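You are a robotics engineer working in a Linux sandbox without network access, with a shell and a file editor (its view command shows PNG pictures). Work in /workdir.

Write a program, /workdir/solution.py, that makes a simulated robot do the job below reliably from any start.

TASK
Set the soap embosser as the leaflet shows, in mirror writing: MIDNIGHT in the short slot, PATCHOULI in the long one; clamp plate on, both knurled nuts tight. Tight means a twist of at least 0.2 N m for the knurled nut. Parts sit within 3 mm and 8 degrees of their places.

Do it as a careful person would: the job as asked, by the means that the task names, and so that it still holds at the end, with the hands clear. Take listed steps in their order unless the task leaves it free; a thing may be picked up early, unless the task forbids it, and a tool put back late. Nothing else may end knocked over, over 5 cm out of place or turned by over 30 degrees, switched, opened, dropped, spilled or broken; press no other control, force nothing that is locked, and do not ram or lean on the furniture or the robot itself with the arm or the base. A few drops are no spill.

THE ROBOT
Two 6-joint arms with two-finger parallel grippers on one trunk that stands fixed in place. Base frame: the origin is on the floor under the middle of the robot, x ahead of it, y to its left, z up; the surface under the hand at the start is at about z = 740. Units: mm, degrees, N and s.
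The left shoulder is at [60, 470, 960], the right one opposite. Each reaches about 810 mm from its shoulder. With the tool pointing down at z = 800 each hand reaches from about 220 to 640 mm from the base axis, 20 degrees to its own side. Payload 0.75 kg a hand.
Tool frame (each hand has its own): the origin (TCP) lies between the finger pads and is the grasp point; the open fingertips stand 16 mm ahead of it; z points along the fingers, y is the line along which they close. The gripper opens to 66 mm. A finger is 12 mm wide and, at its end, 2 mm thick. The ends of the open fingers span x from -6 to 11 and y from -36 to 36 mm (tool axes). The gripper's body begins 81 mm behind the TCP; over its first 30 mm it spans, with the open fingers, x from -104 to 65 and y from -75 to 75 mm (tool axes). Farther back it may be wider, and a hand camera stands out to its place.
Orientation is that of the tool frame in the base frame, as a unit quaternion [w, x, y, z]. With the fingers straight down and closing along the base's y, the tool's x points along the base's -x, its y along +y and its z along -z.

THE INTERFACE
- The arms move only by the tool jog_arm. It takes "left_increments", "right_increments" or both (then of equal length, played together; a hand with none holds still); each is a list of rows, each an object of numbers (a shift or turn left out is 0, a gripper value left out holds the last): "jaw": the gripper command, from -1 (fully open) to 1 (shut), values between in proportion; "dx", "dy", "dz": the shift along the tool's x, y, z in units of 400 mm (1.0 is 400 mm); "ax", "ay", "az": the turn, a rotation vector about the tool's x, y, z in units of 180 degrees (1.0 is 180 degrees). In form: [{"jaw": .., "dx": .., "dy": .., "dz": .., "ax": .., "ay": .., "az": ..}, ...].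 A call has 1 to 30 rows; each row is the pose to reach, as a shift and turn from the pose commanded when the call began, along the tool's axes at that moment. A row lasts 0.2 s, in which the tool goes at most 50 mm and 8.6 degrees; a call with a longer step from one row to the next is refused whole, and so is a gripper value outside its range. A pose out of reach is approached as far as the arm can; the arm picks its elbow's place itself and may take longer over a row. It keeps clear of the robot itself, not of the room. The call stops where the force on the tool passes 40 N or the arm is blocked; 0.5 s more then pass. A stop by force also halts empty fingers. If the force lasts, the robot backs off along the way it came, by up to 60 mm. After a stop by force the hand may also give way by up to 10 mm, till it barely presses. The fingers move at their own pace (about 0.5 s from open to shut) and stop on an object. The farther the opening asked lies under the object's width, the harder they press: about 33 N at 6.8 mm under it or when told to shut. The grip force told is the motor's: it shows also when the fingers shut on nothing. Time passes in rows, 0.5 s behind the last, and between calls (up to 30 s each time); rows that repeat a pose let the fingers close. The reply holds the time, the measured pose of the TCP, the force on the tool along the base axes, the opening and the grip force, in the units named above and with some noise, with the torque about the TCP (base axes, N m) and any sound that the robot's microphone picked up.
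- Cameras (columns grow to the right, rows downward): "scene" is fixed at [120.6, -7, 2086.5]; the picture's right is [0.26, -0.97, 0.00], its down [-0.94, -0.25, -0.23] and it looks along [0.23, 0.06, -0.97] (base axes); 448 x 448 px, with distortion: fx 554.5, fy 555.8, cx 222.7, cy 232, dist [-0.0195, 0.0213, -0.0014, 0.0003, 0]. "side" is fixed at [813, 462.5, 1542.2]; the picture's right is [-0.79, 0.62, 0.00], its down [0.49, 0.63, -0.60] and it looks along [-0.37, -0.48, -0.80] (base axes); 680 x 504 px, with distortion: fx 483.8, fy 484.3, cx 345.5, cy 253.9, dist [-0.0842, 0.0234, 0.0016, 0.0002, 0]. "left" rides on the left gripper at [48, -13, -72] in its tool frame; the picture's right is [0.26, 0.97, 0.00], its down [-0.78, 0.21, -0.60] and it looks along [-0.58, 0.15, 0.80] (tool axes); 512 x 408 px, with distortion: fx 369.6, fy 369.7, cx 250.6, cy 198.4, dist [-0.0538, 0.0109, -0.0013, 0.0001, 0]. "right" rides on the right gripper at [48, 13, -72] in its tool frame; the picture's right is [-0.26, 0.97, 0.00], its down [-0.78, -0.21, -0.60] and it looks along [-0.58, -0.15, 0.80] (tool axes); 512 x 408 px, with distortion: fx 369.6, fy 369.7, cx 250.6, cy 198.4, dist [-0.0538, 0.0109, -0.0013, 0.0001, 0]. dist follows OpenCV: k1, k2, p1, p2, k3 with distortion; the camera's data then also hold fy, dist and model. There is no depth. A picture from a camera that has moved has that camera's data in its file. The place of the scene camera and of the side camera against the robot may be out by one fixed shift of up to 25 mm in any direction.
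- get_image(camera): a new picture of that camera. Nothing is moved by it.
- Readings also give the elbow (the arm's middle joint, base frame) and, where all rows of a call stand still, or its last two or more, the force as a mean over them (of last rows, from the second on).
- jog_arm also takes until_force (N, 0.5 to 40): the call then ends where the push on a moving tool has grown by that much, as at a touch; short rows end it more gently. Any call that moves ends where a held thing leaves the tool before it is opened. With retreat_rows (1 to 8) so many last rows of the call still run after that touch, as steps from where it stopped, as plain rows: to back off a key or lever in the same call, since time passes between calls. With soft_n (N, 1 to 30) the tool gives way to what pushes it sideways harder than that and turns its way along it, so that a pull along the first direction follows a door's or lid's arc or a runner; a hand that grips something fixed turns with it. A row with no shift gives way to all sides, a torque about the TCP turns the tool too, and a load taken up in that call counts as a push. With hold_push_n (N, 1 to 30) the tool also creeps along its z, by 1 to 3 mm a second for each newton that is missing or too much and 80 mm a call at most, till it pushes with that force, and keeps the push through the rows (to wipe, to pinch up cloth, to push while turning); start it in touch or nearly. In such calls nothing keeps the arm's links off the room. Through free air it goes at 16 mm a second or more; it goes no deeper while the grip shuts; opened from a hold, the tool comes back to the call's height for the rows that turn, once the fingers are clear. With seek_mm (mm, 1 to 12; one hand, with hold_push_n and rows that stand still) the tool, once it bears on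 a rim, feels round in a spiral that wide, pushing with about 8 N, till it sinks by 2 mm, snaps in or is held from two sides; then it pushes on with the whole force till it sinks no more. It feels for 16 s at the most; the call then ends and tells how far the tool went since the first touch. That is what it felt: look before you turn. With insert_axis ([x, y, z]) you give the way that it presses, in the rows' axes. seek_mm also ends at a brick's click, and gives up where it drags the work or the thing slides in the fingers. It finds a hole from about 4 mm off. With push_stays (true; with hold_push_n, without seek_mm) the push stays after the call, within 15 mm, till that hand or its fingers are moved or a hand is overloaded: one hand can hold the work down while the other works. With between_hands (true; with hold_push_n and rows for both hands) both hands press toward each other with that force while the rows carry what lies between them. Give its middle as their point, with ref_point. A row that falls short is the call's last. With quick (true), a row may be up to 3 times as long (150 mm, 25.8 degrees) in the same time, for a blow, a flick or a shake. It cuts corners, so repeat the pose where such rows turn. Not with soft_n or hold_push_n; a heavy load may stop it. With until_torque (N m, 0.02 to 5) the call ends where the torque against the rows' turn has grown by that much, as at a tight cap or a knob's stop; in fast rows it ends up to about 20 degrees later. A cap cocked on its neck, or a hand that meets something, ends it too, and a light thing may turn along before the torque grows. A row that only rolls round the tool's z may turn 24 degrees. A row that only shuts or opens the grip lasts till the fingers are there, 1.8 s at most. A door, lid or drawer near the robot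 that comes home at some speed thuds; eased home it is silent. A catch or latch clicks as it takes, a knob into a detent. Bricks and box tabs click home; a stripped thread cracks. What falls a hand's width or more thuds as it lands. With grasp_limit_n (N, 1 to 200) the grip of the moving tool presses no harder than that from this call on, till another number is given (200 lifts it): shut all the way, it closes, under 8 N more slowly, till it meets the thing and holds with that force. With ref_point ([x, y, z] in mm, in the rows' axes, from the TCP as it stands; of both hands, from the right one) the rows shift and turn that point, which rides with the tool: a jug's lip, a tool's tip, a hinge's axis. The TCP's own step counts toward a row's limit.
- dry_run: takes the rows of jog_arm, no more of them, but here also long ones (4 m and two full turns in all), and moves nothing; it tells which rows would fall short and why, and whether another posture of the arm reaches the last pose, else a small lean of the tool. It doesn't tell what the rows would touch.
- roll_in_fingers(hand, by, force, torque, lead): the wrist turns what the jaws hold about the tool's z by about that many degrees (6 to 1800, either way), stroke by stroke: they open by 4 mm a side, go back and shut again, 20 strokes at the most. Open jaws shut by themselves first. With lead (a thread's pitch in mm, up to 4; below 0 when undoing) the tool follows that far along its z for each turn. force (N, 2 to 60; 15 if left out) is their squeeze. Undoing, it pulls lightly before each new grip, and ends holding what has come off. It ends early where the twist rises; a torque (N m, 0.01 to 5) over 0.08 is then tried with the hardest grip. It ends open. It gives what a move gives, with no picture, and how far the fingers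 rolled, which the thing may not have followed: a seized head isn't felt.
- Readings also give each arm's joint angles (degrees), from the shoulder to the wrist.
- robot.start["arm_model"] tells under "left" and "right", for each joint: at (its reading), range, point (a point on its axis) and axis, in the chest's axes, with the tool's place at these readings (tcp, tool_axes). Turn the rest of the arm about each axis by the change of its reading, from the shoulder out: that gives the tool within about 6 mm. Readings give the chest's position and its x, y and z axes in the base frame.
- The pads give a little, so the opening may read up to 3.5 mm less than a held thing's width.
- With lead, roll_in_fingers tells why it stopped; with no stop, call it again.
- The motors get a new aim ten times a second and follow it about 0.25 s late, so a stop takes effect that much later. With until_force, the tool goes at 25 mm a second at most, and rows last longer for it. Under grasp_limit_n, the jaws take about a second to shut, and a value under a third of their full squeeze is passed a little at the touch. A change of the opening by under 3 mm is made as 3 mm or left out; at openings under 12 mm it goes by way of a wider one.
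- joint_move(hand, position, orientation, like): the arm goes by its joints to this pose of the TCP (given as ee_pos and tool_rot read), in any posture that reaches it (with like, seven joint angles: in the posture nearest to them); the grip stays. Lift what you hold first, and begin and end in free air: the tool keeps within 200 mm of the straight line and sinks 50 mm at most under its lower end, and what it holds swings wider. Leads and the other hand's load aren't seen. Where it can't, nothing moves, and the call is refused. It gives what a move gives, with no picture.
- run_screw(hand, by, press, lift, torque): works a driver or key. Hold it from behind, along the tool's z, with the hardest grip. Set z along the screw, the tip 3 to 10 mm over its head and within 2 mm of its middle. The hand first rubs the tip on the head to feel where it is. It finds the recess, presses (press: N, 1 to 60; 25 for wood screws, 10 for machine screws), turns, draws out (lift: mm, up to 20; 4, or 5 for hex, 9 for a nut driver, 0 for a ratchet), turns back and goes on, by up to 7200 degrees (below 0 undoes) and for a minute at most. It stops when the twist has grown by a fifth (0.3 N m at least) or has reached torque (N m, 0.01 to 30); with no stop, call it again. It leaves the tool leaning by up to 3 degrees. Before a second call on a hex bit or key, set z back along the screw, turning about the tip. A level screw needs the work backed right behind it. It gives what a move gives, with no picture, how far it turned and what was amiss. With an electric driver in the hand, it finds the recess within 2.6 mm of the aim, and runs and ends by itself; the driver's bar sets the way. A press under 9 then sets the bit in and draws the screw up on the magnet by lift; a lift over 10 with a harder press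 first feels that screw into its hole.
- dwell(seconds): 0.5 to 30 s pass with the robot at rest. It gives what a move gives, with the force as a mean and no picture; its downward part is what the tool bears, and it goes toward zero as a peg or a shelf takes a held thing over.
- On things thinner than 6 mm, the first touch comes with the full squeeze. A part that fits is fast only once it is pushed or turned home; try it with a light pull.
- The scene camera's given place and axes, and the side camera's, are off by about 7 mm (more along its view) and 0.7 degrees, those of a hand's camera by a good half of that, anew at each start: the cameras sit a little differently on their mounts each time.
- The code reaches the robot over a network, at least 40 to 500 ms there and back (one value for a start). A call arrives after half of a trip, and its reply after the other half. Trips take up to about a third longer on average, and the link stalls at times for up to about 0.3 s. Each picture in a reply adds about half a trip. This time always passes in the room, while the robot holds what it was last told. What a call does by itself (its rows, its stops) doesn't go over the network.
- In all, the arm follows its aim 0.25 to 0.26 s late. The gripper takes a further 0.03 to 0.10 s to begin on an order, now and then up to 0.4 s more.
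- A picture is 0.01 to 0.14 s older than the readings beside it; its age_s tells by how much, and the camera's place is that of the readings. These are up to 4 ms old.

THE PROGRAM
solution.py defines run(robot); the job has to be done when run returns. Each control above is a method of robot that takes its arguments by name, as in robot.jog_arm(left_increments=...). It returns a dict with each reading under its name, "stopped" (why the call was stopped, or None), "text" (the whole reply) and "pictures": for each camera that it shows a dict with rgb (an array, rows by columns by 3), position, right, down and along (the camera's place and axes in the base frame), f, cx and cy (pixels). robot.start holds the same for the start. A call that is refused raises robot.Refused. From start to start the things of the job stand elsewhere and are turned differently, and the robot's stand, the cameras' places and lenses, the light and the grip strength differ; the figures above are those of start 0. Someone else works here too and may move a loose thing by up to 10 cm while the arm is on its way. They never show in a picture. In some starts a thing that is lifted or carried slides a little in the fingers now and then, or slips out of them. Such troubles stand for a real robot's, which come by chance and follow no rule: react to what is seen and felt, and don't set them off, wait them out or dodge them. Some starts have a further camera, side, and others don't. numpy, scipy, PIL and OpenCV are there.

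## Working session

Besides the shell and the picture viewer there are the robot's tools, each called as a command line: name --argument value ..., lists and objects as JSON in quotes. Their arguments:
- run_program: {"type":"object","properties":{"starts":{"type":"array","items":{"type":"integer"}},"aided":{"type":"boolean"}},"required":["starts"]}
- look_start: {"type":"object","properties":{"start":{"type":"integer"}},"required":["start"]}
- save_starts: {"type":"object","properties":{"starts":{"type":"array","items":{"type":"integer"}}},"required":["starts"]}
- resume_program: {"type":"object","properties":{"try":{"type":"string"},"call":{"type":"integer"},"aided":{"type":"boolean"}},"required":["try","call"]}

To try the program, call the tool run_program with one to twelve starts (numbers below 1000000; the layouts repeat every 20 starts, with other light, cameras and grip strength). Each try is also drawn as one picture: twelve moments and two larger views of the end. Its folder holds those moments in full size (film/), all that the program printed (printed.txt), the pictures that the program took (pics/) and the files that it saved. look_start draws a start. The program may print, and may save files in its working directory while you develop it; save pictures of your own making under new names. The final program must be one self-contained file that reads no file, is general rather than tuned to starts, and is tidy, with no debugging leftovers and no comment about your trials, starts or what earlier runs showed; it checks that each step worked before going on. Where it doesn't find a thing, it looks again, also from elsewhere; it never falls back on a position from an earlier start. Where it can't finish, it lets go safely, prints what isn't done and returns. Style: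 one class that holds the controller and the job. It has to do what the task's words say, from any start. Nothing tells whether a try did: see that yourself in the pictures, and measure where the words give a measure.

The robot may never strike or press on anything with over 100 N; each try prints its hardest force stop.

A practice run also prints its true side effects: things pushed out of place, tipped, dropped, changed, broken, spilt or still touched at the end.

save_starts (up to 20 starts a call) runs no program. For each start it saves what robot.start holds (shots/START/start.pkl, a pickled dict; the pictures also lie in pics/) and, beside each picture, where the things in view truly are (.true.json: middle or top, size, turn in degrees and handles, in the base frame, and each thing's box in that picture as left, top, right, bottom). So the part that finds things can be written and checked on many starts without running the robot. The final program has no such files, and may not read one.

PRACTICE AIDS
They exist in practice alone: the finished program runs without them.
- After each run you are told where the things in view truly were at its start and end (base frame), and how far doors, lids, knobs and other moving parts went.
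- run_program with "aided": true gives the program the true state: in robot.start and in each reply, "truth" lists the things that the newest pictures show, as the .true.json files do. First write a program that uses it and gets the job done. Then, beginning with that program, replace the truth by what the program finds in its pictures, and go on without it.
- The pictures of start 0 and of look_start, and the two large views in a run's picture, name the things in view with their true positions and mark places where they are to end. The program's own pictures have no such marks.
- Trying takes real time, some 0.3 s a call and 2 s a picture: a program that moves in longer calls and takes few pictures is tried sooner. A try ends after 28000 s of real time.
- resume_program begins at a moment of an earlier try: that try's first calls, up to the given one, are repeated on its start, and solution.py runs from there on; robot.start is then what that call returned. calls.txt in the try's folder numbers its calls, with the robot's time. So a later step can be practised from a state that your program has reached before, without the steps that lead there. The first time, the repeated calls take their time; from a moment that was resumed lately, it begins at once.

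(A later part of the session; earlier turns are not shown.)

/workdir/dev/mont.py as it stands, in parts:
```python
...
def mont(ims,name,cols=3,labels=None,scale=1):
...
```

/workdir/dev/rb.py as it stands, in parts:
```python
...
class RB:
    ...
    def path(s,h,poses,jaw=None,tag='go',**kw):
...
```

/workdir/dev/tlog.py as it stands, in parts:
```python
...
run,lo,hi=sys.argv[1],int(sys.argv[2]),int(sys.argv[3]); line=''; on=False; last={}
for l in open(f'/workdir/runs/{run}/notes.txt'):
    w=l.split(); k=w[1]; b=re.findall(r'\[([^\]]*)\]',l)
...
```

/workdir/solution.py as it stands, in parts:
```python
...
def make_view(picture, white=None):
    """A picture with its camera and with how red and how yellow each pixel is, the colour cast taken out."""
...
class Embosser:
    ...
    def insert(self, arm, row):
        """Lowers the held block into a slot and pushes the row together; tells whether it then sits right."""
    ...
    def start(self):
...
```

run_program --starts '[420,421,422,423,424,425,426,427,428,1009,432]'

```text
start 420: the program ran to its end; ended at 2284 s after 1271 calls; force stops 0; side effects: none; picture: runs/043_start420/film.png
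truly, at the start (base frame, mm): clamp plate middle [342.0, 56.0, 762.0], turned -90.0 degrees; letter m block middle [507.0, -141.0, 762.0], turned 26.0 degrees; letter i block middle [541.0, 303.0, 754.0], turned -77.0 degrees; letter d block middle [270.0, 303.0, 754.0], turned 142.0 degrees; letter n block middle [425.0, -196.0, 762.0], turned 125.0 degrees; letter i block middle [247.0, -46.0, 747.0], turned -50.0 degrees; letter g block middle [494.0, 295.0, 762.0], turned 34.0 degrees; letter h block middle [563.0, 15.0, 748.0], turned -94.0 degrees; letter t block middle [306.0, -90.0, 762.0], turned 90.0 degrees; letter p block middle [266.0, -139.0, 754.0], turned -13.0 degrees; letter a block middle [257.0, 229.0, 747.0], turned 11.0 degrees; letter t block middle [347.0, -186.0, 762.0], turned -123.0 degrees; letter c block middle [520.0, 221.0, 762.0], turned 178.0 degrees; letter h block middle [273.0, 109.0, 754.0], turned 174.0 degrees; letter o block middle [523.0, 68.0, 762.0], turned -72.0 degrees; letter u block middle [268.0, 25.0, 754.0], turned -18.0 degrees
truly, at the end (base frame, mm): clamp plate middle [451.0, 56.0, 764.0], turned -91.0 degrees; letter m block middle [467.0, 7.0, 770.0], turned -91.0 degrees; letter i block middle [467.0, 22.0, 770.0], turned -90.0 degrees; letter d block middle [467.0, 35.0, 770.0], turned -90.0 degrees; letter n block middle [467.0, 50.0, 770.0], turned 89.0 degrees; letter i block middle [436.0, 112.0, 770.0], turned 89.0 degrees; letter g block middle [467.0, 78.0, 770.0], turned -90.0 degrees; letter h block middle [435.0, 56.0, 770.0], turned 90.0 degrees; letter t block middle [435.0, 29.0, 770.0], turned -91.0 degrees; letter p block middle [435.0, 1.0, 770.0], turned -90.0 degrees; letter a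 block middle [435.0, 15.0, 770.0], turned -90.0 degrees; letter t block middle [468.0, 105.0, 770.0], turned -90.0 degrees; letter c block middle [435.0, 42.0, 770.0], turned -91.0 degrees; letter h block middle [468.0, 91.0, 770.0], turned -90.0 degrees; letter o block middle [436.0, 70.0, 770.0], turned -90.0 degrees; letter u block middle [435.0, 84.0, 770.0], turned -90.0 degrees
The embosser is set, the left nut with 0.40 N m and the right nut with 0.42 N m.

start 421: the program ran to its end; ended at 2166 s after 1285 calls; force stops 0; side effects: none; picture: runs/043_start421/film.png
truly, at the start (base frame, mm): clamp plate middle [392.0, 106.0, 762.0], turned -90.0 degrees; letter m block middle [370.0, -79.0, 762.0], turned 105.0 degrees; letter i block middle [315.0, 70.0, 747.0], turned -85.0 degrees; letter d block middle [448.0, 173.0, 762.0], turned -4.0 degrees; letter n block middle [528.0, -39.0, 762.0], turned 30.0 degrees; letter i block middle [393.0, 305.0, 762.0], turned 145.0 degrees; letter g block middle [432.0, 274.0, 762.0], turned -67.0 degrees; letter h block middle [567.0, -5.0, 762.0], turned -109.0 degrees; letter t block middle [382.0, -45.0, 762.0], turned -180.0 degrees; letter p block middle [558.0, 95.0, 762.0], turned -90.0 degrees; letter a block middle [475.0, 259.0, 762.0], turned 153.0 degrees; letter t block middle [402.0, -194.0, 754.0], turned 20.0 degrees; letter c block middle [346.0, 354.0, 762.0], turned -145.0 degrees; letter h block middle [592.0, 220.0, 754.0], turned -39.0 degrees; letter o block middle [337.0, -11.0, 762.0], turned -139.0 degrees; letter u block middle [337.0, -151.0, 762.0], turned -116.0 degrees
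truly, at the end (base frame, mm): clamp plate middle [502.0, 107.0, 764.0], turned -89.0 degrees; letter m block middle [518.0, 58.0, 770.0], turned -90.0 degrees; letter i block middle [485.0, 164.0, 770.0], turned -90.0 degrees; letter d block middle [518.0, 87.0, 770.0], turned -90.0 degrees; letter n block middle [518.0, 100.0, 770.0], turned 90.0 degrees; letter i block middle [518.0, 73.0, 770.0], turned 90.0 degrees; letter g block middle [518.0, 128.0, 770.0], turned -90.0 degrees; letter h block middle [518.0, 142.0, 770.0], turned 90.0 degrees; letter t block middle [486.0, 80.0, 770.0], turned -90.0 degrees; letter p block middle [486.0, 52.0, 770.0], turned -89.0 degrees; letter a block middle [486.0, 66.0, 770.0], turned -90.0 degrees; letter t block middle [518.0, 157.0, 770.0], turned -91.0 degrees; letter c block middle [486.0, 94.0, 770.0], turned -90.0 degrees; letter h block middle [486.0, 108.0, 770.0], turned -89.0 degrees; letter o block middle [486.0, 122.0, 770.0], turned -89.0 degrees; letter u block middle [486.0, 136.0, 770.0], turned -90.0 degrees
The embosser is set, the left nut with 0.37 N m and the right nut with 0.35 N m.

start 422: the program ran to its end; ended at 2485 s after 1349 calls; force stops 0; side effects: none; picture: runs/043_start422/film.png
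truly, at the start (base frame, mm): clamp plate middle [342.0, 156.0, 762.0], turned -90.0 degrees; letter m block middle [554.0, 130.0, 747.0], turned -61.0 degrees; letter i block middle [299.0, 319.0, 762.0], turned -7.0 degrees; letter d block middle [519.0, 339.0, 762.0], turned 125.0 degrees; letter n block middle [451.0, -87.0, 762.0], turned -85.0 degrees; letter i block middle [431.0, 308.0, 762.0], turned -66.0 degrees; letter g block middle [267.0, 207.0, 754.0], turned 146.0 degrees; letter h block middle [336.0, 427.0, 762.0], turned 128.0 degrees; letter t block middle [329.0, 3.0, 762.0], turned -102.0 degrees; letter p block middle [325.0, -106.0, 762.0], turned -80.0 degrees; letter a block middle [544.0, 168.0, 747.0], turned -168.0 degrees; letter t block middle [509.0, 40.0, 762.0], turned -107.0 degrees; letter c block middle [543.0, 188.0, 747.0], turned -21.0 degrees; letter h block middle [346.0, 328.0, 762.0], turned 38.0 degrees; letter o block middle [542.0, -13.0, 754.0], turned 114.0 degrees; letter u block middle [266.0, 41.0, 754.0], turned 48.0 degrees
truly, at the end (base frame, mm): clamp plate middle [450.0, 155.0, 764.0], turned -90.0 degrees; letter m block middle [467.0, 106.0, 770.0], turned -90.0 degrees; letter i block middle [467.0, 120.0, 770.0], turned -90.0 degrees; letter d block middle [467.0, 134.0, 770.0], turned -90.0 degrees; letter n block middle [467.0, 148.0, 770.0], turned -90.0 degrees; letter i block middle [467.0, 162.0, 770.0], turned -90.0 degrees; letter g block middle [466.0, 176.0, 770.0], turned -90.0 degrees; letter h block middle [467.0, 190.0, 770.0], turned -90.0 degrees; letter t block middle [435.0, 127.0, 770.0], turned -90.0 degrees; letter p block middle [435.0, 99.0, 770.0], turned -90.0 degrees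; letter a block middle [435.0, 113.0, 770.0], turned -90.0 degrees; letter t block middle [467.0, 204.0, 770.0], turned -90.0 degrees; letter c block middle [435.0, 141.0, 770.0], turned -90.0 degrees; letter h block middle [435.0, 155.0, 770.0], turned -90.0 degrees; letter o block middle [435.0, 170.0, 770.0], turned 90.0 degrees; letter u block middle [435.0, 183.0, 770.0], turned -90.0 degrees
Trouble with letter 2 of PATCHOULI: it is not where it should be.
The embosser is set, the left nut with 0.41 N m and the right nut with 0.36 N m.

start 423: the program ran to its end; ended at 2614 s after 1382 calls; force stops 0; side effects: none; picture: runs/043_start423/film.png
truly, at the start (base frame, mm): clamp plate middle [392.0, 106.0, 762.0], turned -90.0 degrees; letter m block middle [363.0, -112.0, 762.0], turned -148.0 degrees; letter i block middle [318.0, 41.0, 754.0], turned 67.0 degrees; letter d block middle [537.0, 304.0, 762.0], turned -27.0 degrees; letter n block middle [394.0, -167.0, 762.0], turned -179.0 degrees; letter i block middle [302.0, 368.0, 747.0], turned 81.0 degrees; letter g block middle [363.0, 363.0, 762.0], turned -173.0 degrees; letter h block middle [570.0, 80.0, 762.0], turned -165.0 degrees; letter t block middle [488.0, -151.0, 762.0], turned -122.0 degrees; letter p block middle [508.0, -70.0, 762.0], turned -107.0 degrees; letter a block middle [533.0, 341.0, 762.0], turned 26.0 degrees; letter t block middle [534.0, -108.0, 762.0], turned 3.0 degrees; letter c block middle [605.0, 180.0, 748.0], turned 169.0 degrees; letter h block middle [299.0, 224.0, 747.0], turned 11.0 degrees; letter o block middle [445.0, 76.0, 762.0], turned -167.0 degrees; letter u block middle [606.0, -75.0, 747.0], turned 43.0 degrees
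truly, at the end (base frame, mm): clamp plate middle [501.0, 107.0, 764.0], turned -90.0 degrees; letter m block middle [517.0, 57.0, 770.0], turned -91.0 degrees; letter i block middle [517.0, 71.0, 770.0], turned 89.0 degrees; letter d block middle [517.0, 85.0, 770.0], turned -91.0 degrees; letter n block middle [517.0, 98.0, 770.0], turned -91.0 degrees; letter i block middle [486.0, 161.0, 770.0], turned 89.0 degrees; letter g block middle [518.0, 126.0, 770.0], turned -91.0 degrees; letter h block middle [518.0, 140.0, 770.0], turned 89.0 degrees; letter t block middle [485.0, 78.0, 770.0], turned -91.0 degrees; letter p block middle [485.0, 50.0, 770.0], turned -91.0 degrees; letter a block middle [485.0, 64.0, 770.0], turned -91.0 degrees; letter t block middle [518.0, 154.0, 770.0], turned -90.0 degrees; letter c block middle [485.0, 92.0, 770.0], turned -91.0 degrees; letter h block middle [485.0, 105.0, 770.0], turned -91.0 degrees; letter o block middle [486.0, 119.0, 770.0], turned 89.0 degrees; letter u block middle [486.0, 133.0, 770.0], turned -91.0 degrees
The embosser is set, the left nut with 0.34 N m and the right nut with 0.32 N m.

start 424: the program ran to its end; ended at 2547 s after 1456 calls; force stops 0; side effects: none; picture: runs/043_start424/film.png
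truly, at the start (base frame, mm): clamp plate middle [342.0, -44.0, 762.0], turned -90.0 degrees; letter m block middle [465.0, -194.0, 762.0], turned 94.0 degrees; letter i block middle [550.0, 147.0, 747.0], turned 18.0 degrees; letter d block middle [264.0, 114.0, 754.0], turned -180.0 degrees; letter n block middle [543.0, -69.0, 754.0], turned 15.0 degrees; letter i block middle [518.0, 58.0, 762.0], turned -138.0 degrees; letter g block middle [456.0, 101.0, 762.0], turned -104.0 degrees; letter h block middle [245.0, -23.0, 747.0], turned 156.0 degrees; letter t block middle [339.0, -303.0, 762.0], turned 78.0 degrees; letter p block middle [475.0, -345.0, 747.0], turned -93.0 degrees; letter a block middle [562.0, 195.0, 748.0], turned 103.0 degrees; letter t block middle [489.0, -229.0, 762.0], turned 4.0 degrees; letter c block middle [285.0, 38.0, 762.0], turned -105.0 degrees; letter h block middle [444.0, 235.0, 762.0], turned -84.0 degrees; letter o block middle [266.0, -189.0, 754.0], turned -99.0 degrees; letter u block middle [559.0, -317.0, 748.0], turned -97.0 degrees
truly, at the end (base frame, mm): clamp plate middle [451.0, -45.0, 764.0], turned -91.0 degrees; letter m block middle [466.0, -95.0, 770.0], turned -92.0 degrees; letter i block middle [436.0, 11.0, 770.0], turned 89.0 degrees; letter d block middle [467.0, -66.0, 770.0], turned -91.0 degrees; letter n block middle [467.0, -52.0, 770.0], turned -91.0 degrees; letter i block middle [467.0, -81.0, 770.0], turned -91.0 degrees; letter g block middle [468.0, -24.0, 770.0], turned -91.0 degrees; letter h block middle [435.0, -45.0, 770.0], turned -91.0 degrees; letter t block middle [468.0, 4.0, 770.0], turned -91.0 degrees; letter p block middle [434.0, -101.0, 770.0], turned -91.0 degrees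; letter a block middle [434.0, -87.0, 770.0], turned -91.0 degrees; letter t block middle [435.0, -73.0, 770.0], turned -91.0 degrees; letter c block middle [436.0, -59.0, 770.0], turned -91.0 degrees; letter h block middle [468.0, -10.0, 770.0], turned -91.0 degrees; letter o block middle [436.0, -31.0, 770.0], turned -91.0 degrees; letter u block middle [436.0, -17.0, 770.0], turned -91.0 degrees
Trouble with putting on the left nut: it slipped out of the fingers.
The embosser is set, the left nut with 0.30 N m and the right nut with 0.33 N m.

start 425: the program ran to its end; ended at 2813 s after 1379 calls; force stops 0; side effects: none; picture: runs/043_start425/film.png
truly, at the start (base frame, mm): clamp plate middle [342.0, 6.0, 762.0], turned -90.0 degrees; letter m block middle [452.0, -168.0, 762.0], turned -71.0 degrees; letter i block middle [519.0, -16.0, 762.0], turned 98.0 degrees; letter d block middle [567.0, -115.0, 748.0], turned -100.0 degrees; letter n block middle [364.0, -306.0, 747.0], turned -102.0 degrees; letter i block middle [269.0, 225.0, 754.0], turned -165.0 degrees; letter g block middle [265.0, 89.0, 754.0], turned -25.0 degrees; letter h block middle [326.0, 245.0, 762.0], turned 136.0 degrees; letter t block middle [295.0, 148.0, 762.0], turned -113.0 degrees; letter p block middle [519.0, 17.0, 762.0], turned 62.0 degrees; letter a block middle [558.0, 169.0, 747.0], turned 132.0 degrees; letter t block middle [497.0, -286.0, 754.0], turned -113.0 degrees; letter c block middle [516.0, 89.0, 762.0], turned -115.0 degrees; letter h block middle [360.0, 158.0, 762.0], turned -22.0 degrees; letter o block middle [500.0, -187.0, 762.0], turned -175.0 degrees; letter u block middle [303.0, -155.0, 762.0], turned 166.0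 degrees
truly, at the end (base frame, mm): clamp plate middle [453.0, 6.0, 764.0], turned -90.0 degrees; letter m block middle [470.0, -41.0, 770.0], turned -89.0 degrees; letter i block middle [470.0, -27.0, 770.0], turned 90.0 degrees; letter d block middle [470.0, -13.0, 770.0], turned -90.0 degrees; letter n block middle [470.0, 1.0, 770.0], turned -90.0 degrees; letter i block middle [470.0, 15.0, 770.0], turned -90.0 degrees; letter g block middle [470.0, 28.0, 770.0], turned -90.0 degrees; letter h block middle [438.0, 7.0, 770.0], turned 89.0 degrees; letter t block middle [438.0, -21.0, 770.0], turned -90.0 degrees; letter p block middle [438.0, -49.0, 770.0], turned -90.0 degrees; letter a block middle [438.0, -35.0, 770.0], turned -90.0 degrees; letter t block middle [470.0, 56.0, 770.0], turned -90.0 degrees; letter c block middle [438.0, -7.0, 770.0], turned -90.0 degrees; letter h block middle [470.0, 42.0, 770.0], turned -90.0 degrees; letter o block middle [438.0, 21.0, 770.0], turned 90.0 degrees; letter u block middle [438.0, 35.0, 770.0], turned -90.0 degrees
The embosser is set, the left nut with 0.33 N m and the right nut with 0.28 N m.

start 426: the program ran to its end; ended at 2280 s after 1218 calls; force stops 0; side effects: none; picture: runs/043_start426/film.png
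truly, at the start (base frame, mm): clamp plate middle [342.0, 106.0, 762.0], turned -90.0 degrees; letter m block middle [245.0, -104.0, 747.0], turned 142.0 degrees; letter i block middle [250.0, 340.0, 748.0], turned 107.0 degrees; letter d block middle [516.0, 278.0, 762.0], turned 115.0 degrees; letter n block middle [285.0, 72.0, 762.0], turned -143.0 degrees; letter i block middle [394.0, 282.0, 762.0], turned -37.0 degrees; letter g block middle [387.0, 341.0, 762.0], turned -67.0 degrees; letter h block middle [341.0, 379.0, 762.0], turned -124.0 degrees; letter t block middle [346.0, 273.0, 762.0], turned 90.0 degrees; letter p block middle [512.0, 139.0, 762.0], turned 123.0 degrees; letter a block middle [537.0, 390.0, 754.0], turned 85.0 degrees; letter t block middle [379.0, -207.0, 747.0], turned 137.0 degrees; letter c block middle [432.0, 285.0, 762.0], turned 126.0 degrees; letter h block middle [538.0, 356.0, 754.0], turned -174.0 degrees; letter o block middle [264.0, -148.0, 754.0], turned 159.0 degrees; letter u block middle [420.0, -154.0, 762.0], turned -38.0 degrees
truly, at the end (base frame, mm): clamp plate middle [452.0, 103.0, 764.0], turned -89.0 degrees; letter m block middle [468.0, 54.0, 770.0], turned -89.0 degrees; letter i block middle [435.0, 158.0, 770.0], turned -89.0 degrees; letter d block middle [468.0, 82.0, 770.0], turned -89.0 degrees; letter n block middle [468.0, 96.0, 770.0], turned -89.0 degrees; letter i block middle [468.0, 68.0, 770.0], turned -89.0 degrees; letter g block middle [467.0, 124.0, 770.0], turned -89.0 degrees; letter h block middle [467.0, 138.0, 770.0], turned -89.0 degrees; letter t block middle [466.0, 152.0, 770.0], turned -89.0 degrees; letter p block middle [436.0, 47.0, 770.0], turned -89.0 degrees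; letter a block middle [436.0, 61.0, 770.0], turned -89.0 degrees; letter t block middle [436.0, 75.0, 770.0], turned -89.0 degrees; letter c block middle [435.0, 88.0, 770.0], turned -89.0 degrees; letter h block middle [436.0, 102.0, 770.0], turned 91.0 degrees; letter o block middle [435.0, 116.0, 770.0], turned 91.0 degrees; letter u block middle [435.0, 130.0, 770.0], turned -89.0 degrees
The embosser is set, the left nut with 0.35 N m and the right nut with 0.32 N m.

start 427: the program ran to its end; ended at 2781 s after 1397 calls; force stops 0; side effects: none; picture: runs/043_start427/film.png
truly, at the start (base frame, mm): clamp plate middle [342.0, 6.0, 762.0], turned -90.0 degrees; letter m block middle [512.0, -64.0, 762.0], turned -180.0 degrees; letter i block middle [519.0, 121.0, 762.0], turned -44.0 degrees; letter d block middle [268.0, 122.0, 754.0], turned -135.0 degrees; letter n block middle [264.0, 26.0, 748.0], turned 94.0 degrees; letter i block middle [393.0, 236.0, 762.0], turned -139.0 degrees; letter g block middle [512.0, 45.0, 762.0], turned 109.0 degrees; letter h block middle [540.0, -174.0, 754.0], turned -82.0 degrees; letter t block middle [322.0, -221.0, 762.0], turned 31.0 degrees; letter p block middle [541.0, -112.0, 754.0], turned -116.0 degrees; letter a block middle [558.0, 274.0, 747.0], turned 57.0 degrees; letter t block middle [387.0, -229.0, 762.0], turned -14.0 degrees; letter c block middle [385.0, 161.0, 762.0], turned 26.0 degrees; letter h block middle [477.0, 242.0, 762.0], turned 28.0 degrees; letter o block middle [260.0, -31.0, 747.0], turned -131.0 degrees; letter u block middle [435.0, -189.0, 762.0], turned 92.0 degrees
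truly, at the end (base frame, mm): clamp plate middle [452.0, 6.0, 764.0], turned -91.0 degrees; letter m block middle [467.0, -42.0, 770.0], turned -91.0 degrees; letter i block middle [468.0, -28.0, 770.0], turned -91.0 degrees; letter d block middle [468.0, -14.0, 770.0], turned -91.0 degrees; letter n block middle [468.0, 0.0, 770.0], turned 89.0 degrees; letter i block middle [436.0, 62.0, 770.0], turned -91.0 degrees; letter g block middle [468.0, 27.0, 770.0], turned -90.0 degrees; letter h block middle [436.0, 6.0, 770.0], turned -91.0 degrees; letter t block middle [435.0, -21.0, 770.0], turned -91.0 degrees; letter p block middle [435.0, -49.0, 770.0], turned -91.0 degrees; letter a block middle [436.0, -35.0, 770.0], turned -91.0 degrees; letter t block middle [468.0, 55.0, 770.0], turned -91.0 degrees; letter c block middle [436.0, -7.0, 770.0], turned -91.0 degrees; letter h block middle [468.0, 41.0, 770.0], turned 89.0 degrees; letter o block middle [436.0, 20.0, 770.0], turned 89.0 degrees; letter u block middle [436.0, 34.0, 770.0], turned -91.0 degrees
Trouble with putting on the left nut: it is not where it should be.
The embosser is set, the left nut with 0.35 N m and the right nut with 0.30 N m.

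start 428: the program ran to its end; ended at 2493 s after 1376 calls; force stops 0; side effects: none; picture: runs/043_start428/film.png
truly, at the start (base frame, mm): clamp plate middle [342.0, 56.0, 762.0], turned -90.0 degrees; letter m block middle [432.0, -242.0, 747.0], turned 114.0 degrees; letter i block middle [256.0, 301.0, 747.0], turned -105.0 degrees; letter d block middle [265.0, 167.0, 754.0], turned 94.0 degrees; letter n block middle [328.0, -200.0, 762.0], turned -5.0 degrees; letter i block middle [268.0, 242.0, 754.0], turned -24.0 degrees; letter g block middle [547.0, 119.0, 749.0], turned -97.0 degrees; letter h block middle [507.0, -68.0, 762.0], turned 174.0 degrees; letter t block middle [266.0, -178.0, 754.0], turned 34.0 degrees; letter p block middle [324.0, -102.0, 762.0], turned 153.0 degrees; letter a block middle [553.0, 164.0, 748.0], turned -7.0 degrees; letter t block middle [257.0, 98.0, 747.0], turned -33.0 degrees; letter c block middle [368.0, 231.0, 762.0], turned 100.0 degrees; letter h block middle [476.0, 248.0, 762.0], turned -177.0 degrees; letter o block middle [255.0, -39.0, 747.0], turned -146.0 degrees; letter u block middle [388.0, -254.0, 747.0], turned -34.0 degrees
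truly, at the end (base frame, mm): clamp plate middle [451.0, 57.0, 764.0], turned -89.0 degrees; letter m block middle [467.0, 8.0, 770.0], turned -89.0 degrees; letter i block middle [468.0, 22.0, 770.0], turned 91.0 degrees; letter d block middle [468.0, 37.0, 770.0], turned -89.0 degrees; letter n block middle [467.0, 50.0, 770.0], turned 91.0 degrees; letter i block middle [467.0, 64.0, 770.0], turned 90.0 degrees; letter g block middle [467.0, 78.0, 770.0], turned -90.0 degrees; letter h block middle [467.0, 92.0, 770.0], turned 90.0 degrees; letter t block middle [435.0, 29.0, 770.0], turned -90.0 degrees; letter p block middle [435.0, 0.0, 770.0], turned -90.0 degrees; letter a block middle [435.0, 14.0, 770.0], turned -89.0 degrees; letter t block middle [467.0, 106.0, 770.0], turned -90.0 degrees; letter c block middle [436.0, 43.0, 770.0], turned -90.0 degrees; letter h block middle [435.0, 57.0, 770.0], turned 91.0 degrees; letter o block middle [435.0, 71.0, 770.0], turned -89.0 degrees; letter u block middle [435.0, 85.0, 770.0], turned -90.0 degrees
The embosser is set, the left nut with 0.38 N m and the right nut with 0.38 N m.

start 1009: the program ran to its end; ended at 2858 s after 1832 calls; force stops 0; side effects: none; picture: runs/043_start1009/film.png
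truly, at the start (base frame, mm): clamp plate middle [442.0, 56.0, 762.0], turned -90.0 degrees; letter m block middle [616.0, -28.0, 762.0], turned 50.0 degrees; letter i block middle [396.0, 202.0, 762.0], turned 126.0 degrees; letter d block middle [552.0, 209.0, 762.0], turned 172.0 degrees; letter n block middle [413.0, -183.0, 762.0], turned 25.0 degrees; letter i block middle [365.0, -71.0, 747.0], turned -177.0 degrees; letter g block middle [581.0, 311.0, 762.0], turned 55.0 degrees; letter h block middle [656.0, 265.0, 748.0], turned 104.0 degrees; letter t block middle [443.0, 223.0, 762.0], turned -149.0 degrees; letter p block middle [504.0, -207.0, 762.0], turned -145.0 degrees; letter a block middle [421.0, 300.0, 762.0], turned 43.0 degrees; letter t block middle [364.0, -160.0, 754.0], turned 70.0 degrees; letter c block middle [398.0, 249.0, 762.0], turned 126.0 degrees; letter h block middle [493.0, 261.0, 762.0], turned 12.0 degrees; letter o block middle [638.0, 103.0, 754.0], turned -176.0 degrees; letter u block middle [452.0, -234.0, 754.0], turned 0.0 degrees
truly, at the end (base frame, mm): clamp plate middle [550.0, 58.0, 764.0], turned -89.0 degrees; letter m block middle [567.0, 9.0, 770.0], turned -89.0 degrees; letter i block middle [567.0, 22.0, 770.0], turned 91.0 degrees; letter d block middle [567.0, 36.0, 770.0], turned -89.0 degrees; letter n block middle [566.0, 50.0, 770.0], turned -89.0 degrees; letter i block middle [533.0, 113.0, 770.0], turned 91.0 degrees; letter g block middle [566.0, 78.0, 770.0], turned -89.0 degrees; letter h block middle [534.0, 58.0, 770.0], turned -89.0 degrees; letter t block middle [565.0, 106.0, 770.0], turned -89.0 degrees; letter p block middle [535.0, 2.0, 770.0], turned -89.0 degrees; letter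 a block middle [535.0, 16.0, 770.0], turned -89.0 degrees; letter t block middle [534.0, 30.0, 770.0], turned -89.0 degrees; letter c block middle [534.0, 44.0, 770.0], turned -89.0 degrees; letter h block middle [566.0, 92.0, 770.0], turned -89.0 degrees; letter o block middle [534.0, 71.0, 770.0], turned 91.0 degrees; letter u block middle [534.0, 85.0, 770.0], turned -89.0 degrees
Trouble with the clamp plate: it slipped out of the fingers.
Trouble with putting on the right nut: it is not where it should be.
The embosser is set, the left nut with 0.26 N m and the right nut with 0.25 N m.

start 432: the program ran to its end; ended at 2780 s after 1657 calls; force stops 0; side effects: none; picture: runs/043_start432/film.png
truly, at the start (base frame, mm): clamp plate middle [392.0, 6.0, 762.0], turned -90.0 degrees; letter m block middle [467.0, -191.0, 762.0], turned 101.0 degrees; letter i block middle [560.0, 134.0, 762.0], turned 172.0 degrees; letter d block middle [298.0, -36.0, 747.0], turned 8.0 degrees; letter n block middle [349.0, -137.0, 762.0], turned -2.0 degrees; letter i block middle [401.0, -141.0, 762.0], turned 117.0 degrees; letter g block middle [432.0, 167.0, 762.0], turned -123.0 degrees; letter h block middle [565.0, -27.0, 762.0], turned 70.0 degrees; letter t block middle [561.0, -183.0, 762.0], turned -98.0 degrees; letter p block middle [303.0, -56.0, 747.0], turned 160.0 degrees; letter a block middle [492.0, 171.0, 762.0], turned 57.0 degrees; letter t block middle [455.0, -149.0, 762.0], turned 178.0 degrees; letter c block middle [314.0, 188.0, 754.0], turned 17.0 degrees; letter h block middle [594.0, 211.0, 754.0], turned -73.0 degrees; letter o block middle [606.0, -60.0, 747.0], turned 81.0 degrees; letter u block middle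 [572.0, 26.0, 762.0], turned -121.0 degrees
truly, at the end (base frame, mm): clamp plate middle [505.0, 3.0, 764.0], turned -91.0 degrees; letter m block middle [519.0, -45.0, 770.0], turned -91.0 degrees; letter i block middle [520.0, -32.0, 770.0], turned 89.0 degrees; letter d block middle [520.0, -18.0, 770.0], turned -91.0 degrees; letter n block middle [520.0, -4.0, 770.0], turned -91.0 degrees; letter i block middle [521.0, 10.0, 770.0], turned 89.0 degrees; letter g block middle [521.0, 24.0, 770.0], turned -91.0 degrees; letter h block middle [488.0, 4.0, 770.0], turned 89.0 degrees; letter t block middle [488.0, -24.0, 770.0], turned -91.0 degrees; letter p block middle [488.0, -51.0, 770.0], turned -91.0 degrees; letter a block middle [487.0, -38.0, 770.0], turned -91.0 degrees; letter t block middle [522.0, 52.0, 770.0], turned -91.0 degrees; letter c block middle [488.0, -10.0, 770.0], turned -91.0 degrees; letter h block middle [521.0, 38.0, 770.0], turned -92.0 degrees; letter o block middle [489.0, 18.0, 770.0], turned 89.0 degrees; letter u block middle [489.0, 31.0, 770.0], turned -91.0 degrees
Trouble with letter 9 of PATCHOULI: no block with that letter was found.
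The embosser is set, the left nut with 0.26 N m and the right nut with 0.24 N m.
```

```bash
cd /workdir; cp dev/final_042.py solution.py
```

```text
(no output)
```

```bash
cd /workdir; for s in 432 427 1009 422; do echo == $s; grep -B4 -A0 "TROUBLE" runs/043_start$s/notes.txt | grep -v "^--" | cut -c1-105; grep " found " runs/043_start$s/notes.txt; done; grep -c "layout" runs/043_start*/notes.txt | tr '\n' ' ' | sed 's#runs/043_start##g;s#/notes.txt##g'
```

```text
== 432
785 seen 0.86 45 [-16.3 42.5 -5.2] [0.1 0.2 0.2] [0.2 -0.0 -0.3 0.0 -0.0 -0.0]
789 frame 0.87 137 [0.3 -0.1 -0.0 0.0 -0.0 0.1] [0.1 0.2 0.2 0.1 0.3 0.1]
789 sits L 0.80 50 0.88 0.88 1.83 [0.0 -0.3 -0.0 -0.1 0.6 0.1]
789 CHECK letter 9 of PATCHOULI
789 TROUBLE no block with that letter was found
849 found nut E nut ?
== 427
835 grip 24.80 0.53 47 [-0.5 -0.0 -0.3 -0.0 -1.7 0.0]
835 slid 0.51 [-0.7 0.0 -0.1 -0.0 -1.8 0.0]
837 grip 24.80 0.84 47 [-0.2 -0.1 -0.3 0.0 -2.1 -0.0]
845 confirm 0.34 52 None [-4.5 -2.4 -4.7 0.1 -0.0 -0.1]
845 TROUBLE it is not where it should be
909 found E nut
== 1009
750 plate left 28 5.13
752 frame 0.82 111 [0.9 -0.7 0.0 -0.1 -0.0 0.1] [0.1 0.8 0.3 0.2 0.3 0.1]
754 confirm 0.94 221 None [0.0 -0.2 0.1 0.1 0.0 -0.2]
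756 at [-0.7 0.5 -0.9 -0.2 0.2 0.2]
758 TROUBLE it slipped out of the fingers
862 grip 24.80 0.54 41 [-0.1 0.0 0.1 0.0 -1.1 -0.0]
862 slid 0.61 [-0.8 -0.0 0.9 0.0 -1.6 -0.0]
864 grip 24.80 0.63 41 [-0.2 -0.0 0.1 -0.0 -0.2 0.1]
872 confirm 0.17 58 None [-1.7 1.4 -1.8 -0.8 0.3 0.7]
872 TROUBLE it is not where it should be
822 found nut E nut
930 found nut E nut
== 422
417 grip 12.90 0.70 27 [-0.1 -0.0 0.1 -0.0 0.3 0.0]
424 confirm 0.81 67 C [0.5 -0.1 -0.0 -0.2 -0.2 -0.9]
424 plan A None False left -12 5.81 True
427 confirm 0.32 55 None [-5.1 0.8 5.0 -0.2 -11.4 1.6]
427 TROUBLE it is not where it should be
487 found nut nut O U C L I A T E H
1009:1 420:1 421:1 422:1 423:1 424:1 425:1 426:1 427:1 428:1 432:1 
```

```bash
cd /workdir; export OMP_NUM_THREADS=1; cat > t.py <<'E'
import sys; sys.path.insert(0,'/workdir/dev')
from dv import *; import common
R=[]
for s in range(1000,1060):
    P=common.start(s)['pictures']
    for c in ('left','right'):
        v=make_view(P[c]); lit=v.image.max(2)>60
        hues=np.dstack([v.red+v.white[0],v.yellow+v.white[1]])[lit]
        steps=np.arange(-0.6,0.9,0.01,dtype=np.float32)
        counts=ndimage.gaussian_filter(np.histogram2d(*hues.T,steps)[0],2); pairs=counts[:-20,:-18]*counts[20:,18:]
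        pk=np.sort(pairs[(pairs==ndimage.maximum_filter(pairs,9))])[::-1]
        grey=(np.hypot(v.red,v.yellow)<.05)[lit].mean(); wood=(np.hypot(v.red-.2,v.yellow-.18)<.06)[lit].mean()
        R.append((round(pk[1]/pk[0],2),round(grey,2),round(wood,2),s,c,v))
print('rival',[r[:5] for r in sorted(R,key=lambda r:-r[0])[:4]]); print('wood',[r[:5] for r in sorted(R,key=lambda r:r[2])[:4]]); print('grey',[r[:5] for r in sorted(R,key=lambda r:r[1])[:3]])
W=sorted(R,key=lambda r:-r[0])[:3]+sorted(R,key=lambda r:r[2])[:2]+sorted(R,key=lambda r:r[1])[:1]
mont([np.uint8((r[5].image*np.exp([-r[5].white[0],0,r[5].white[1]])).clip(0,255)[...,::-1]) for r in W],'/workdir/v/a.png',6,[f'{r[3]}{r[4][0]}' for r in W],.42)
E
python3 t.py | sed 's/np.float64//g'; python3 - <<'E'
import ast,re
src=open('/workdir/solution.py').read(); T=ast.parse(src)
for f in ast.walk(T):
    if isinstance(f,ast.FunctionDef):
        st={n.id for n in ast.walk(f) if isinstance(n,ast.Name) and isinstance(n.ctx,ast.Store)}|{a.arg for a in f.args.args}
        ld={n.id for n in ast.walk(f) if isinstance(n,ast.Name) and isinstance(n.ctx,ast.Load)}
        if st-ld-{'_','self'}: print('unused',f.name,st-ld-{'_','self'})
        if len(re.findall(r'\b'+f.name+r'\b',src))<2: print('uncalled',f.name)
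print([l for l in src.split('\n') if '#' in l or 'open(' in l]); print(sum(isinstance(n,ast.ClassDef) for n in ast.walk(T)),'class')
E
```

```text
rival [((0.14), (0.27), (0.18), 1024, 'left'), ((0.01), (0.55), (0.14), 1000, 'right'), ((0.01), (0.35), (0.18), 1010, 'right'), ((0.01), (0.54), (0.14), 1025, 'right')]
wood [((0.0), (0.3), (0.06), 1046, 'left'), ((0.0), (0.4), (0.07), 1026, 'left'), ((0.01), (0.56), (0.11), 1044, 'right'), ((0.0), (0.43), (0.12), 1006, 'left')]
grey [((0.0), (0.26), (0.21), 1019, 'left'), ((0.0), (0.26), (0.27), 1023, 'left'), ((0.0), (0.26), (0.22), 1039, 'left')]
uncalled __init__
['ROUNDS = 4  # The nuts are tightened in turn, each of them twice.', '# Poses are 4 x 4 matrices; lengths are in mm and angles in degrees.', '# The arm, seen from its shoulder: waist, shoulder, elbow, forearm roll, wrist pitch, tool roll.', '# Shapes: the edges that a camera can find and the convex solids that hide things or are in the way.', "# The hand in tool axes. A finger's sections give z, its span in x and its span outward from the opening.", '# Pictures.', "    # Joint offsets, the shoulder's shift and lean, the camera's shift and turn about the fingertips.", "    # A joint sticks within a band about its aim. The band's middle, then its half width: each as a", "    # constant and as so much for 100 mm of the hand's lever on that joint.", '    # How unwilling each joint is to make a fine correction.', '    # Where the hands truly are.', '    # Moving.', '    # Looking.', '    # Planning how to take a thing.', '    # Taking and leaving things.', '    # Setting the letters.', '    # The plate.', '    # The nuts. Each hand works the stud on its own side.', '    # The job.']
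1 class
```

View /workdir/v/a.png

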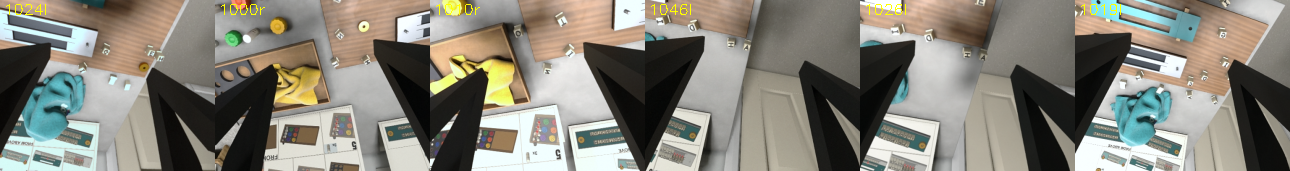

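```bash
cd /workdir && cmp solution.py dev/final_042.py && echo same && wc solution.py && python3 -c "import ast,sys; ast.parse(open('solution.py').read()); print('ok')" && ls && cat dev/words.py && sed -n 1,80p dev/tl.py
```

```text
same
  2147  13251 111741 solution.py
ok
dev
e.py
o1.txt
o2.txt
pics
runs
shots
solution.py
start0
t.py
v
import sys; sys.path.insert(0,'/workdir/dev')
from tl import *
def words(prefix,P):
    "the end of both words, flattened at the letters' height, from the late pictures that show most of them"
    out=[];tags=[]
    for s,(x,y) in P.items():
        run=f'{prefix}_start{s}'; TL=timeline(run); cands=[]
        g=grid(np.arange(x+38,x-38,-.4),np.arange(y+80,y-80,-.4),[784]).reshape(190,-1,3)
        for n,c,T in TL:
            f=f'runs/{run}/pics/{n:03d}_{c}.png'
            if n<TL[-1][0]*.55 or np.hypot(T[0,3]-x,T[1,3]-y)>200: continue
            d=json.load(open(f[:-4]+'.json')); d['rgb']=cv2.imread(f)[...,::-1]
            v=make_view(d,np.zeros(2)); px=project(v,g); im=sample(v.image,px)
            core=im[110:160,35:130]; lit=(core.mean(2)>75).mean()
            mid=im[88:102].reshape(-1,3).mean(0); teal=mid[1]>mid[0]*1.15
            cands.append((lit*unit(v.camera[:3,3]-[x,y,784])[2]**.5+teal*.25,n,im))
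        _,n,im=max(cands,key=lambda c:c[0]); out.append(bright(np.uint8(im[:,:240,::-1]))); tags.append(f'{s}:{n}')
    mont(out,'/workdir/v/a.png',5,tags,1)
if __name__=='__main__':
    words('042',{410:(452,8),411:(552,56),412:(504,8),413:(500,8),414:(454,8),415:(452,156),416:(450,156),417:(502,105),418:(501,5),419:(502,55)})
import sys; sys.path.insert(0,'/workdir/dev')
from dv import *
def timeline(run):
    k=Embosser(Replay('032_start318')); out=[]
    for f in sorted(glob.glob(f'/workdir/runs/{run}/pics/*.json'),key=lambda f:int(os.path.basename(f).split('_')[0])):
        n,c=os.path.basename(f)[:-5].split('_'); d=json.load(open(f))
        if c not in k.arms: continue
        C=shift(*d['position']); C[:3,:3]=np.array([d['right'],d['down'],d['along']]).T
        T=C@invert(k.arms[c].told_mount); out.append((int(n),c,T))
    return out
def show(run,lo,hi):
    s=[]; high=0
    for n,c,T in timeline(run):
        if not lo<=n<=hi: continue
        if T[2,3]>845: high+=1; continue
        if high: s.append('[%d high]'%high); high=0
        s.append('%d%s(%d,%d)'%(n,c[0],*place(T,np.array([0,0,48.]))[:2]))
    print(' '.join(s))
def raw(run,ns,cols=4,scale=.6,box=None):
    ims=[bright(cv2.imread([f for f in glob.glob(f'/workdir/runs/{run}/pics/{n:03d}_*.png')][0])[::-1,::-1].copy()) for n in ns]
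    if box: ims=[im[box[1]:box[3],box[0]:box[2]] for im in ims]
    mont(ims,'/workdir/v/a.png',cols,ns,scale)
def picjob(run,like,module=None):
    "a job that sees the pictures of a try that has no log, in their order"
    E=(module or emb).Embosser; r=Replay(like); j=E(r); j.s=int(run.split('start')[1])%20
    files=[f for f in sorted(glob.glob(f'/workdir/runs/{run}/pics/*.png'),key=lambda f:int(os.path.basename(f).split('_')[0])) if not os.path.basename(f).startswith('000')]
    j.files=files
    def call(control,camera=None,**k):
        f=j.files.pop(0); n,c=os.path.basename(f)[:-4].split('_'); assert c==camera,(f,camera); j.last=int(n)
        d=json.load(open(f[:-4]+'.json')); d['rgb']=np.ascontiguousarray(cv2.imread(f)[...,::-1]); return {'pictures':{c:d}}
    j.call=call; j.travel=lambda *a,**k:None; j.park=lambda *a:None
    j.note=lambda *w:print(*[np.round(x,2) if not isinstance(x,str) else x for x in w])
    return j
def loadcal(run):
    j=picjob(run,'032_start318'); V,P,C=pickle.load(open(f'/tmp/{run}.pkl','rb'))
    j.board,j.frame,j.plate=[Record(shape=s,pose=p) for s,p in zip((BOARD,FRAME,PLATE),P)]; j.battens=Record(shape=BATTENS,pose=P[2])
    for n,a in j.arms.items(): a.calibration,a.mount=C[n]
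    V=[Record(**{**v,'arm':j.arms[v['arm']]}) for v in V]
    return j,V
def loadpic(f):
    d=json.load(open(f[:-4]+'.json')); d['rgb']=np.ascontiguousarray(cv2.imread(f)[...,::-1]); return d
def calibrated(run,fresh=False):
    "the job of a try without log after its calibration; j.at(n) gives the view of picture n"
    j=picjob(run,'032_start318'); note=j.note; p=f'/tmp/cal_{run}.pkl'
    for n,a in j.arms.items(): a.white=make_view(loadpic(f'/workdir/runs/{run}/pics/000_{n}.png')).white
    if fresh or not os.path.exists(p):
        j.note=lambda *a:None; j.find_layout(); V=j.calibrate()
        pickle.dump(([t.pose for t in (j.board,j.frame,j.plate)],{n:(a.calibration,a.mount) for n,a in j.arms.items()}),open(p,'wb'))
    P,C=pickle.load(open(p,'rb')); j.note=note
    j.board,j.frame,j.plate=[Record(shape=s,pose=q) for s,q in zip((BOARD,FRAME,PLATE),P)]; j.battens=Record(shape=BATTENS,pose=P[2])
    for n,a in j.arms.items(): a.calibration,a.mount=C[n]
    def cue(n,opening=66.1):
        f=glob.glob(f'/workdir/runs/{run}/pics/{n:03d}_*.png')[0]; j.files=[f]; c=os.path.basename(f)[:-4].split('_')[1]
        j.readings[c+'_opening']=opening; return j.arms[c]
    j.cue=cue; j.at=lambda n,opening=66.1:j.look(cue(n,opening))
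    return j
```

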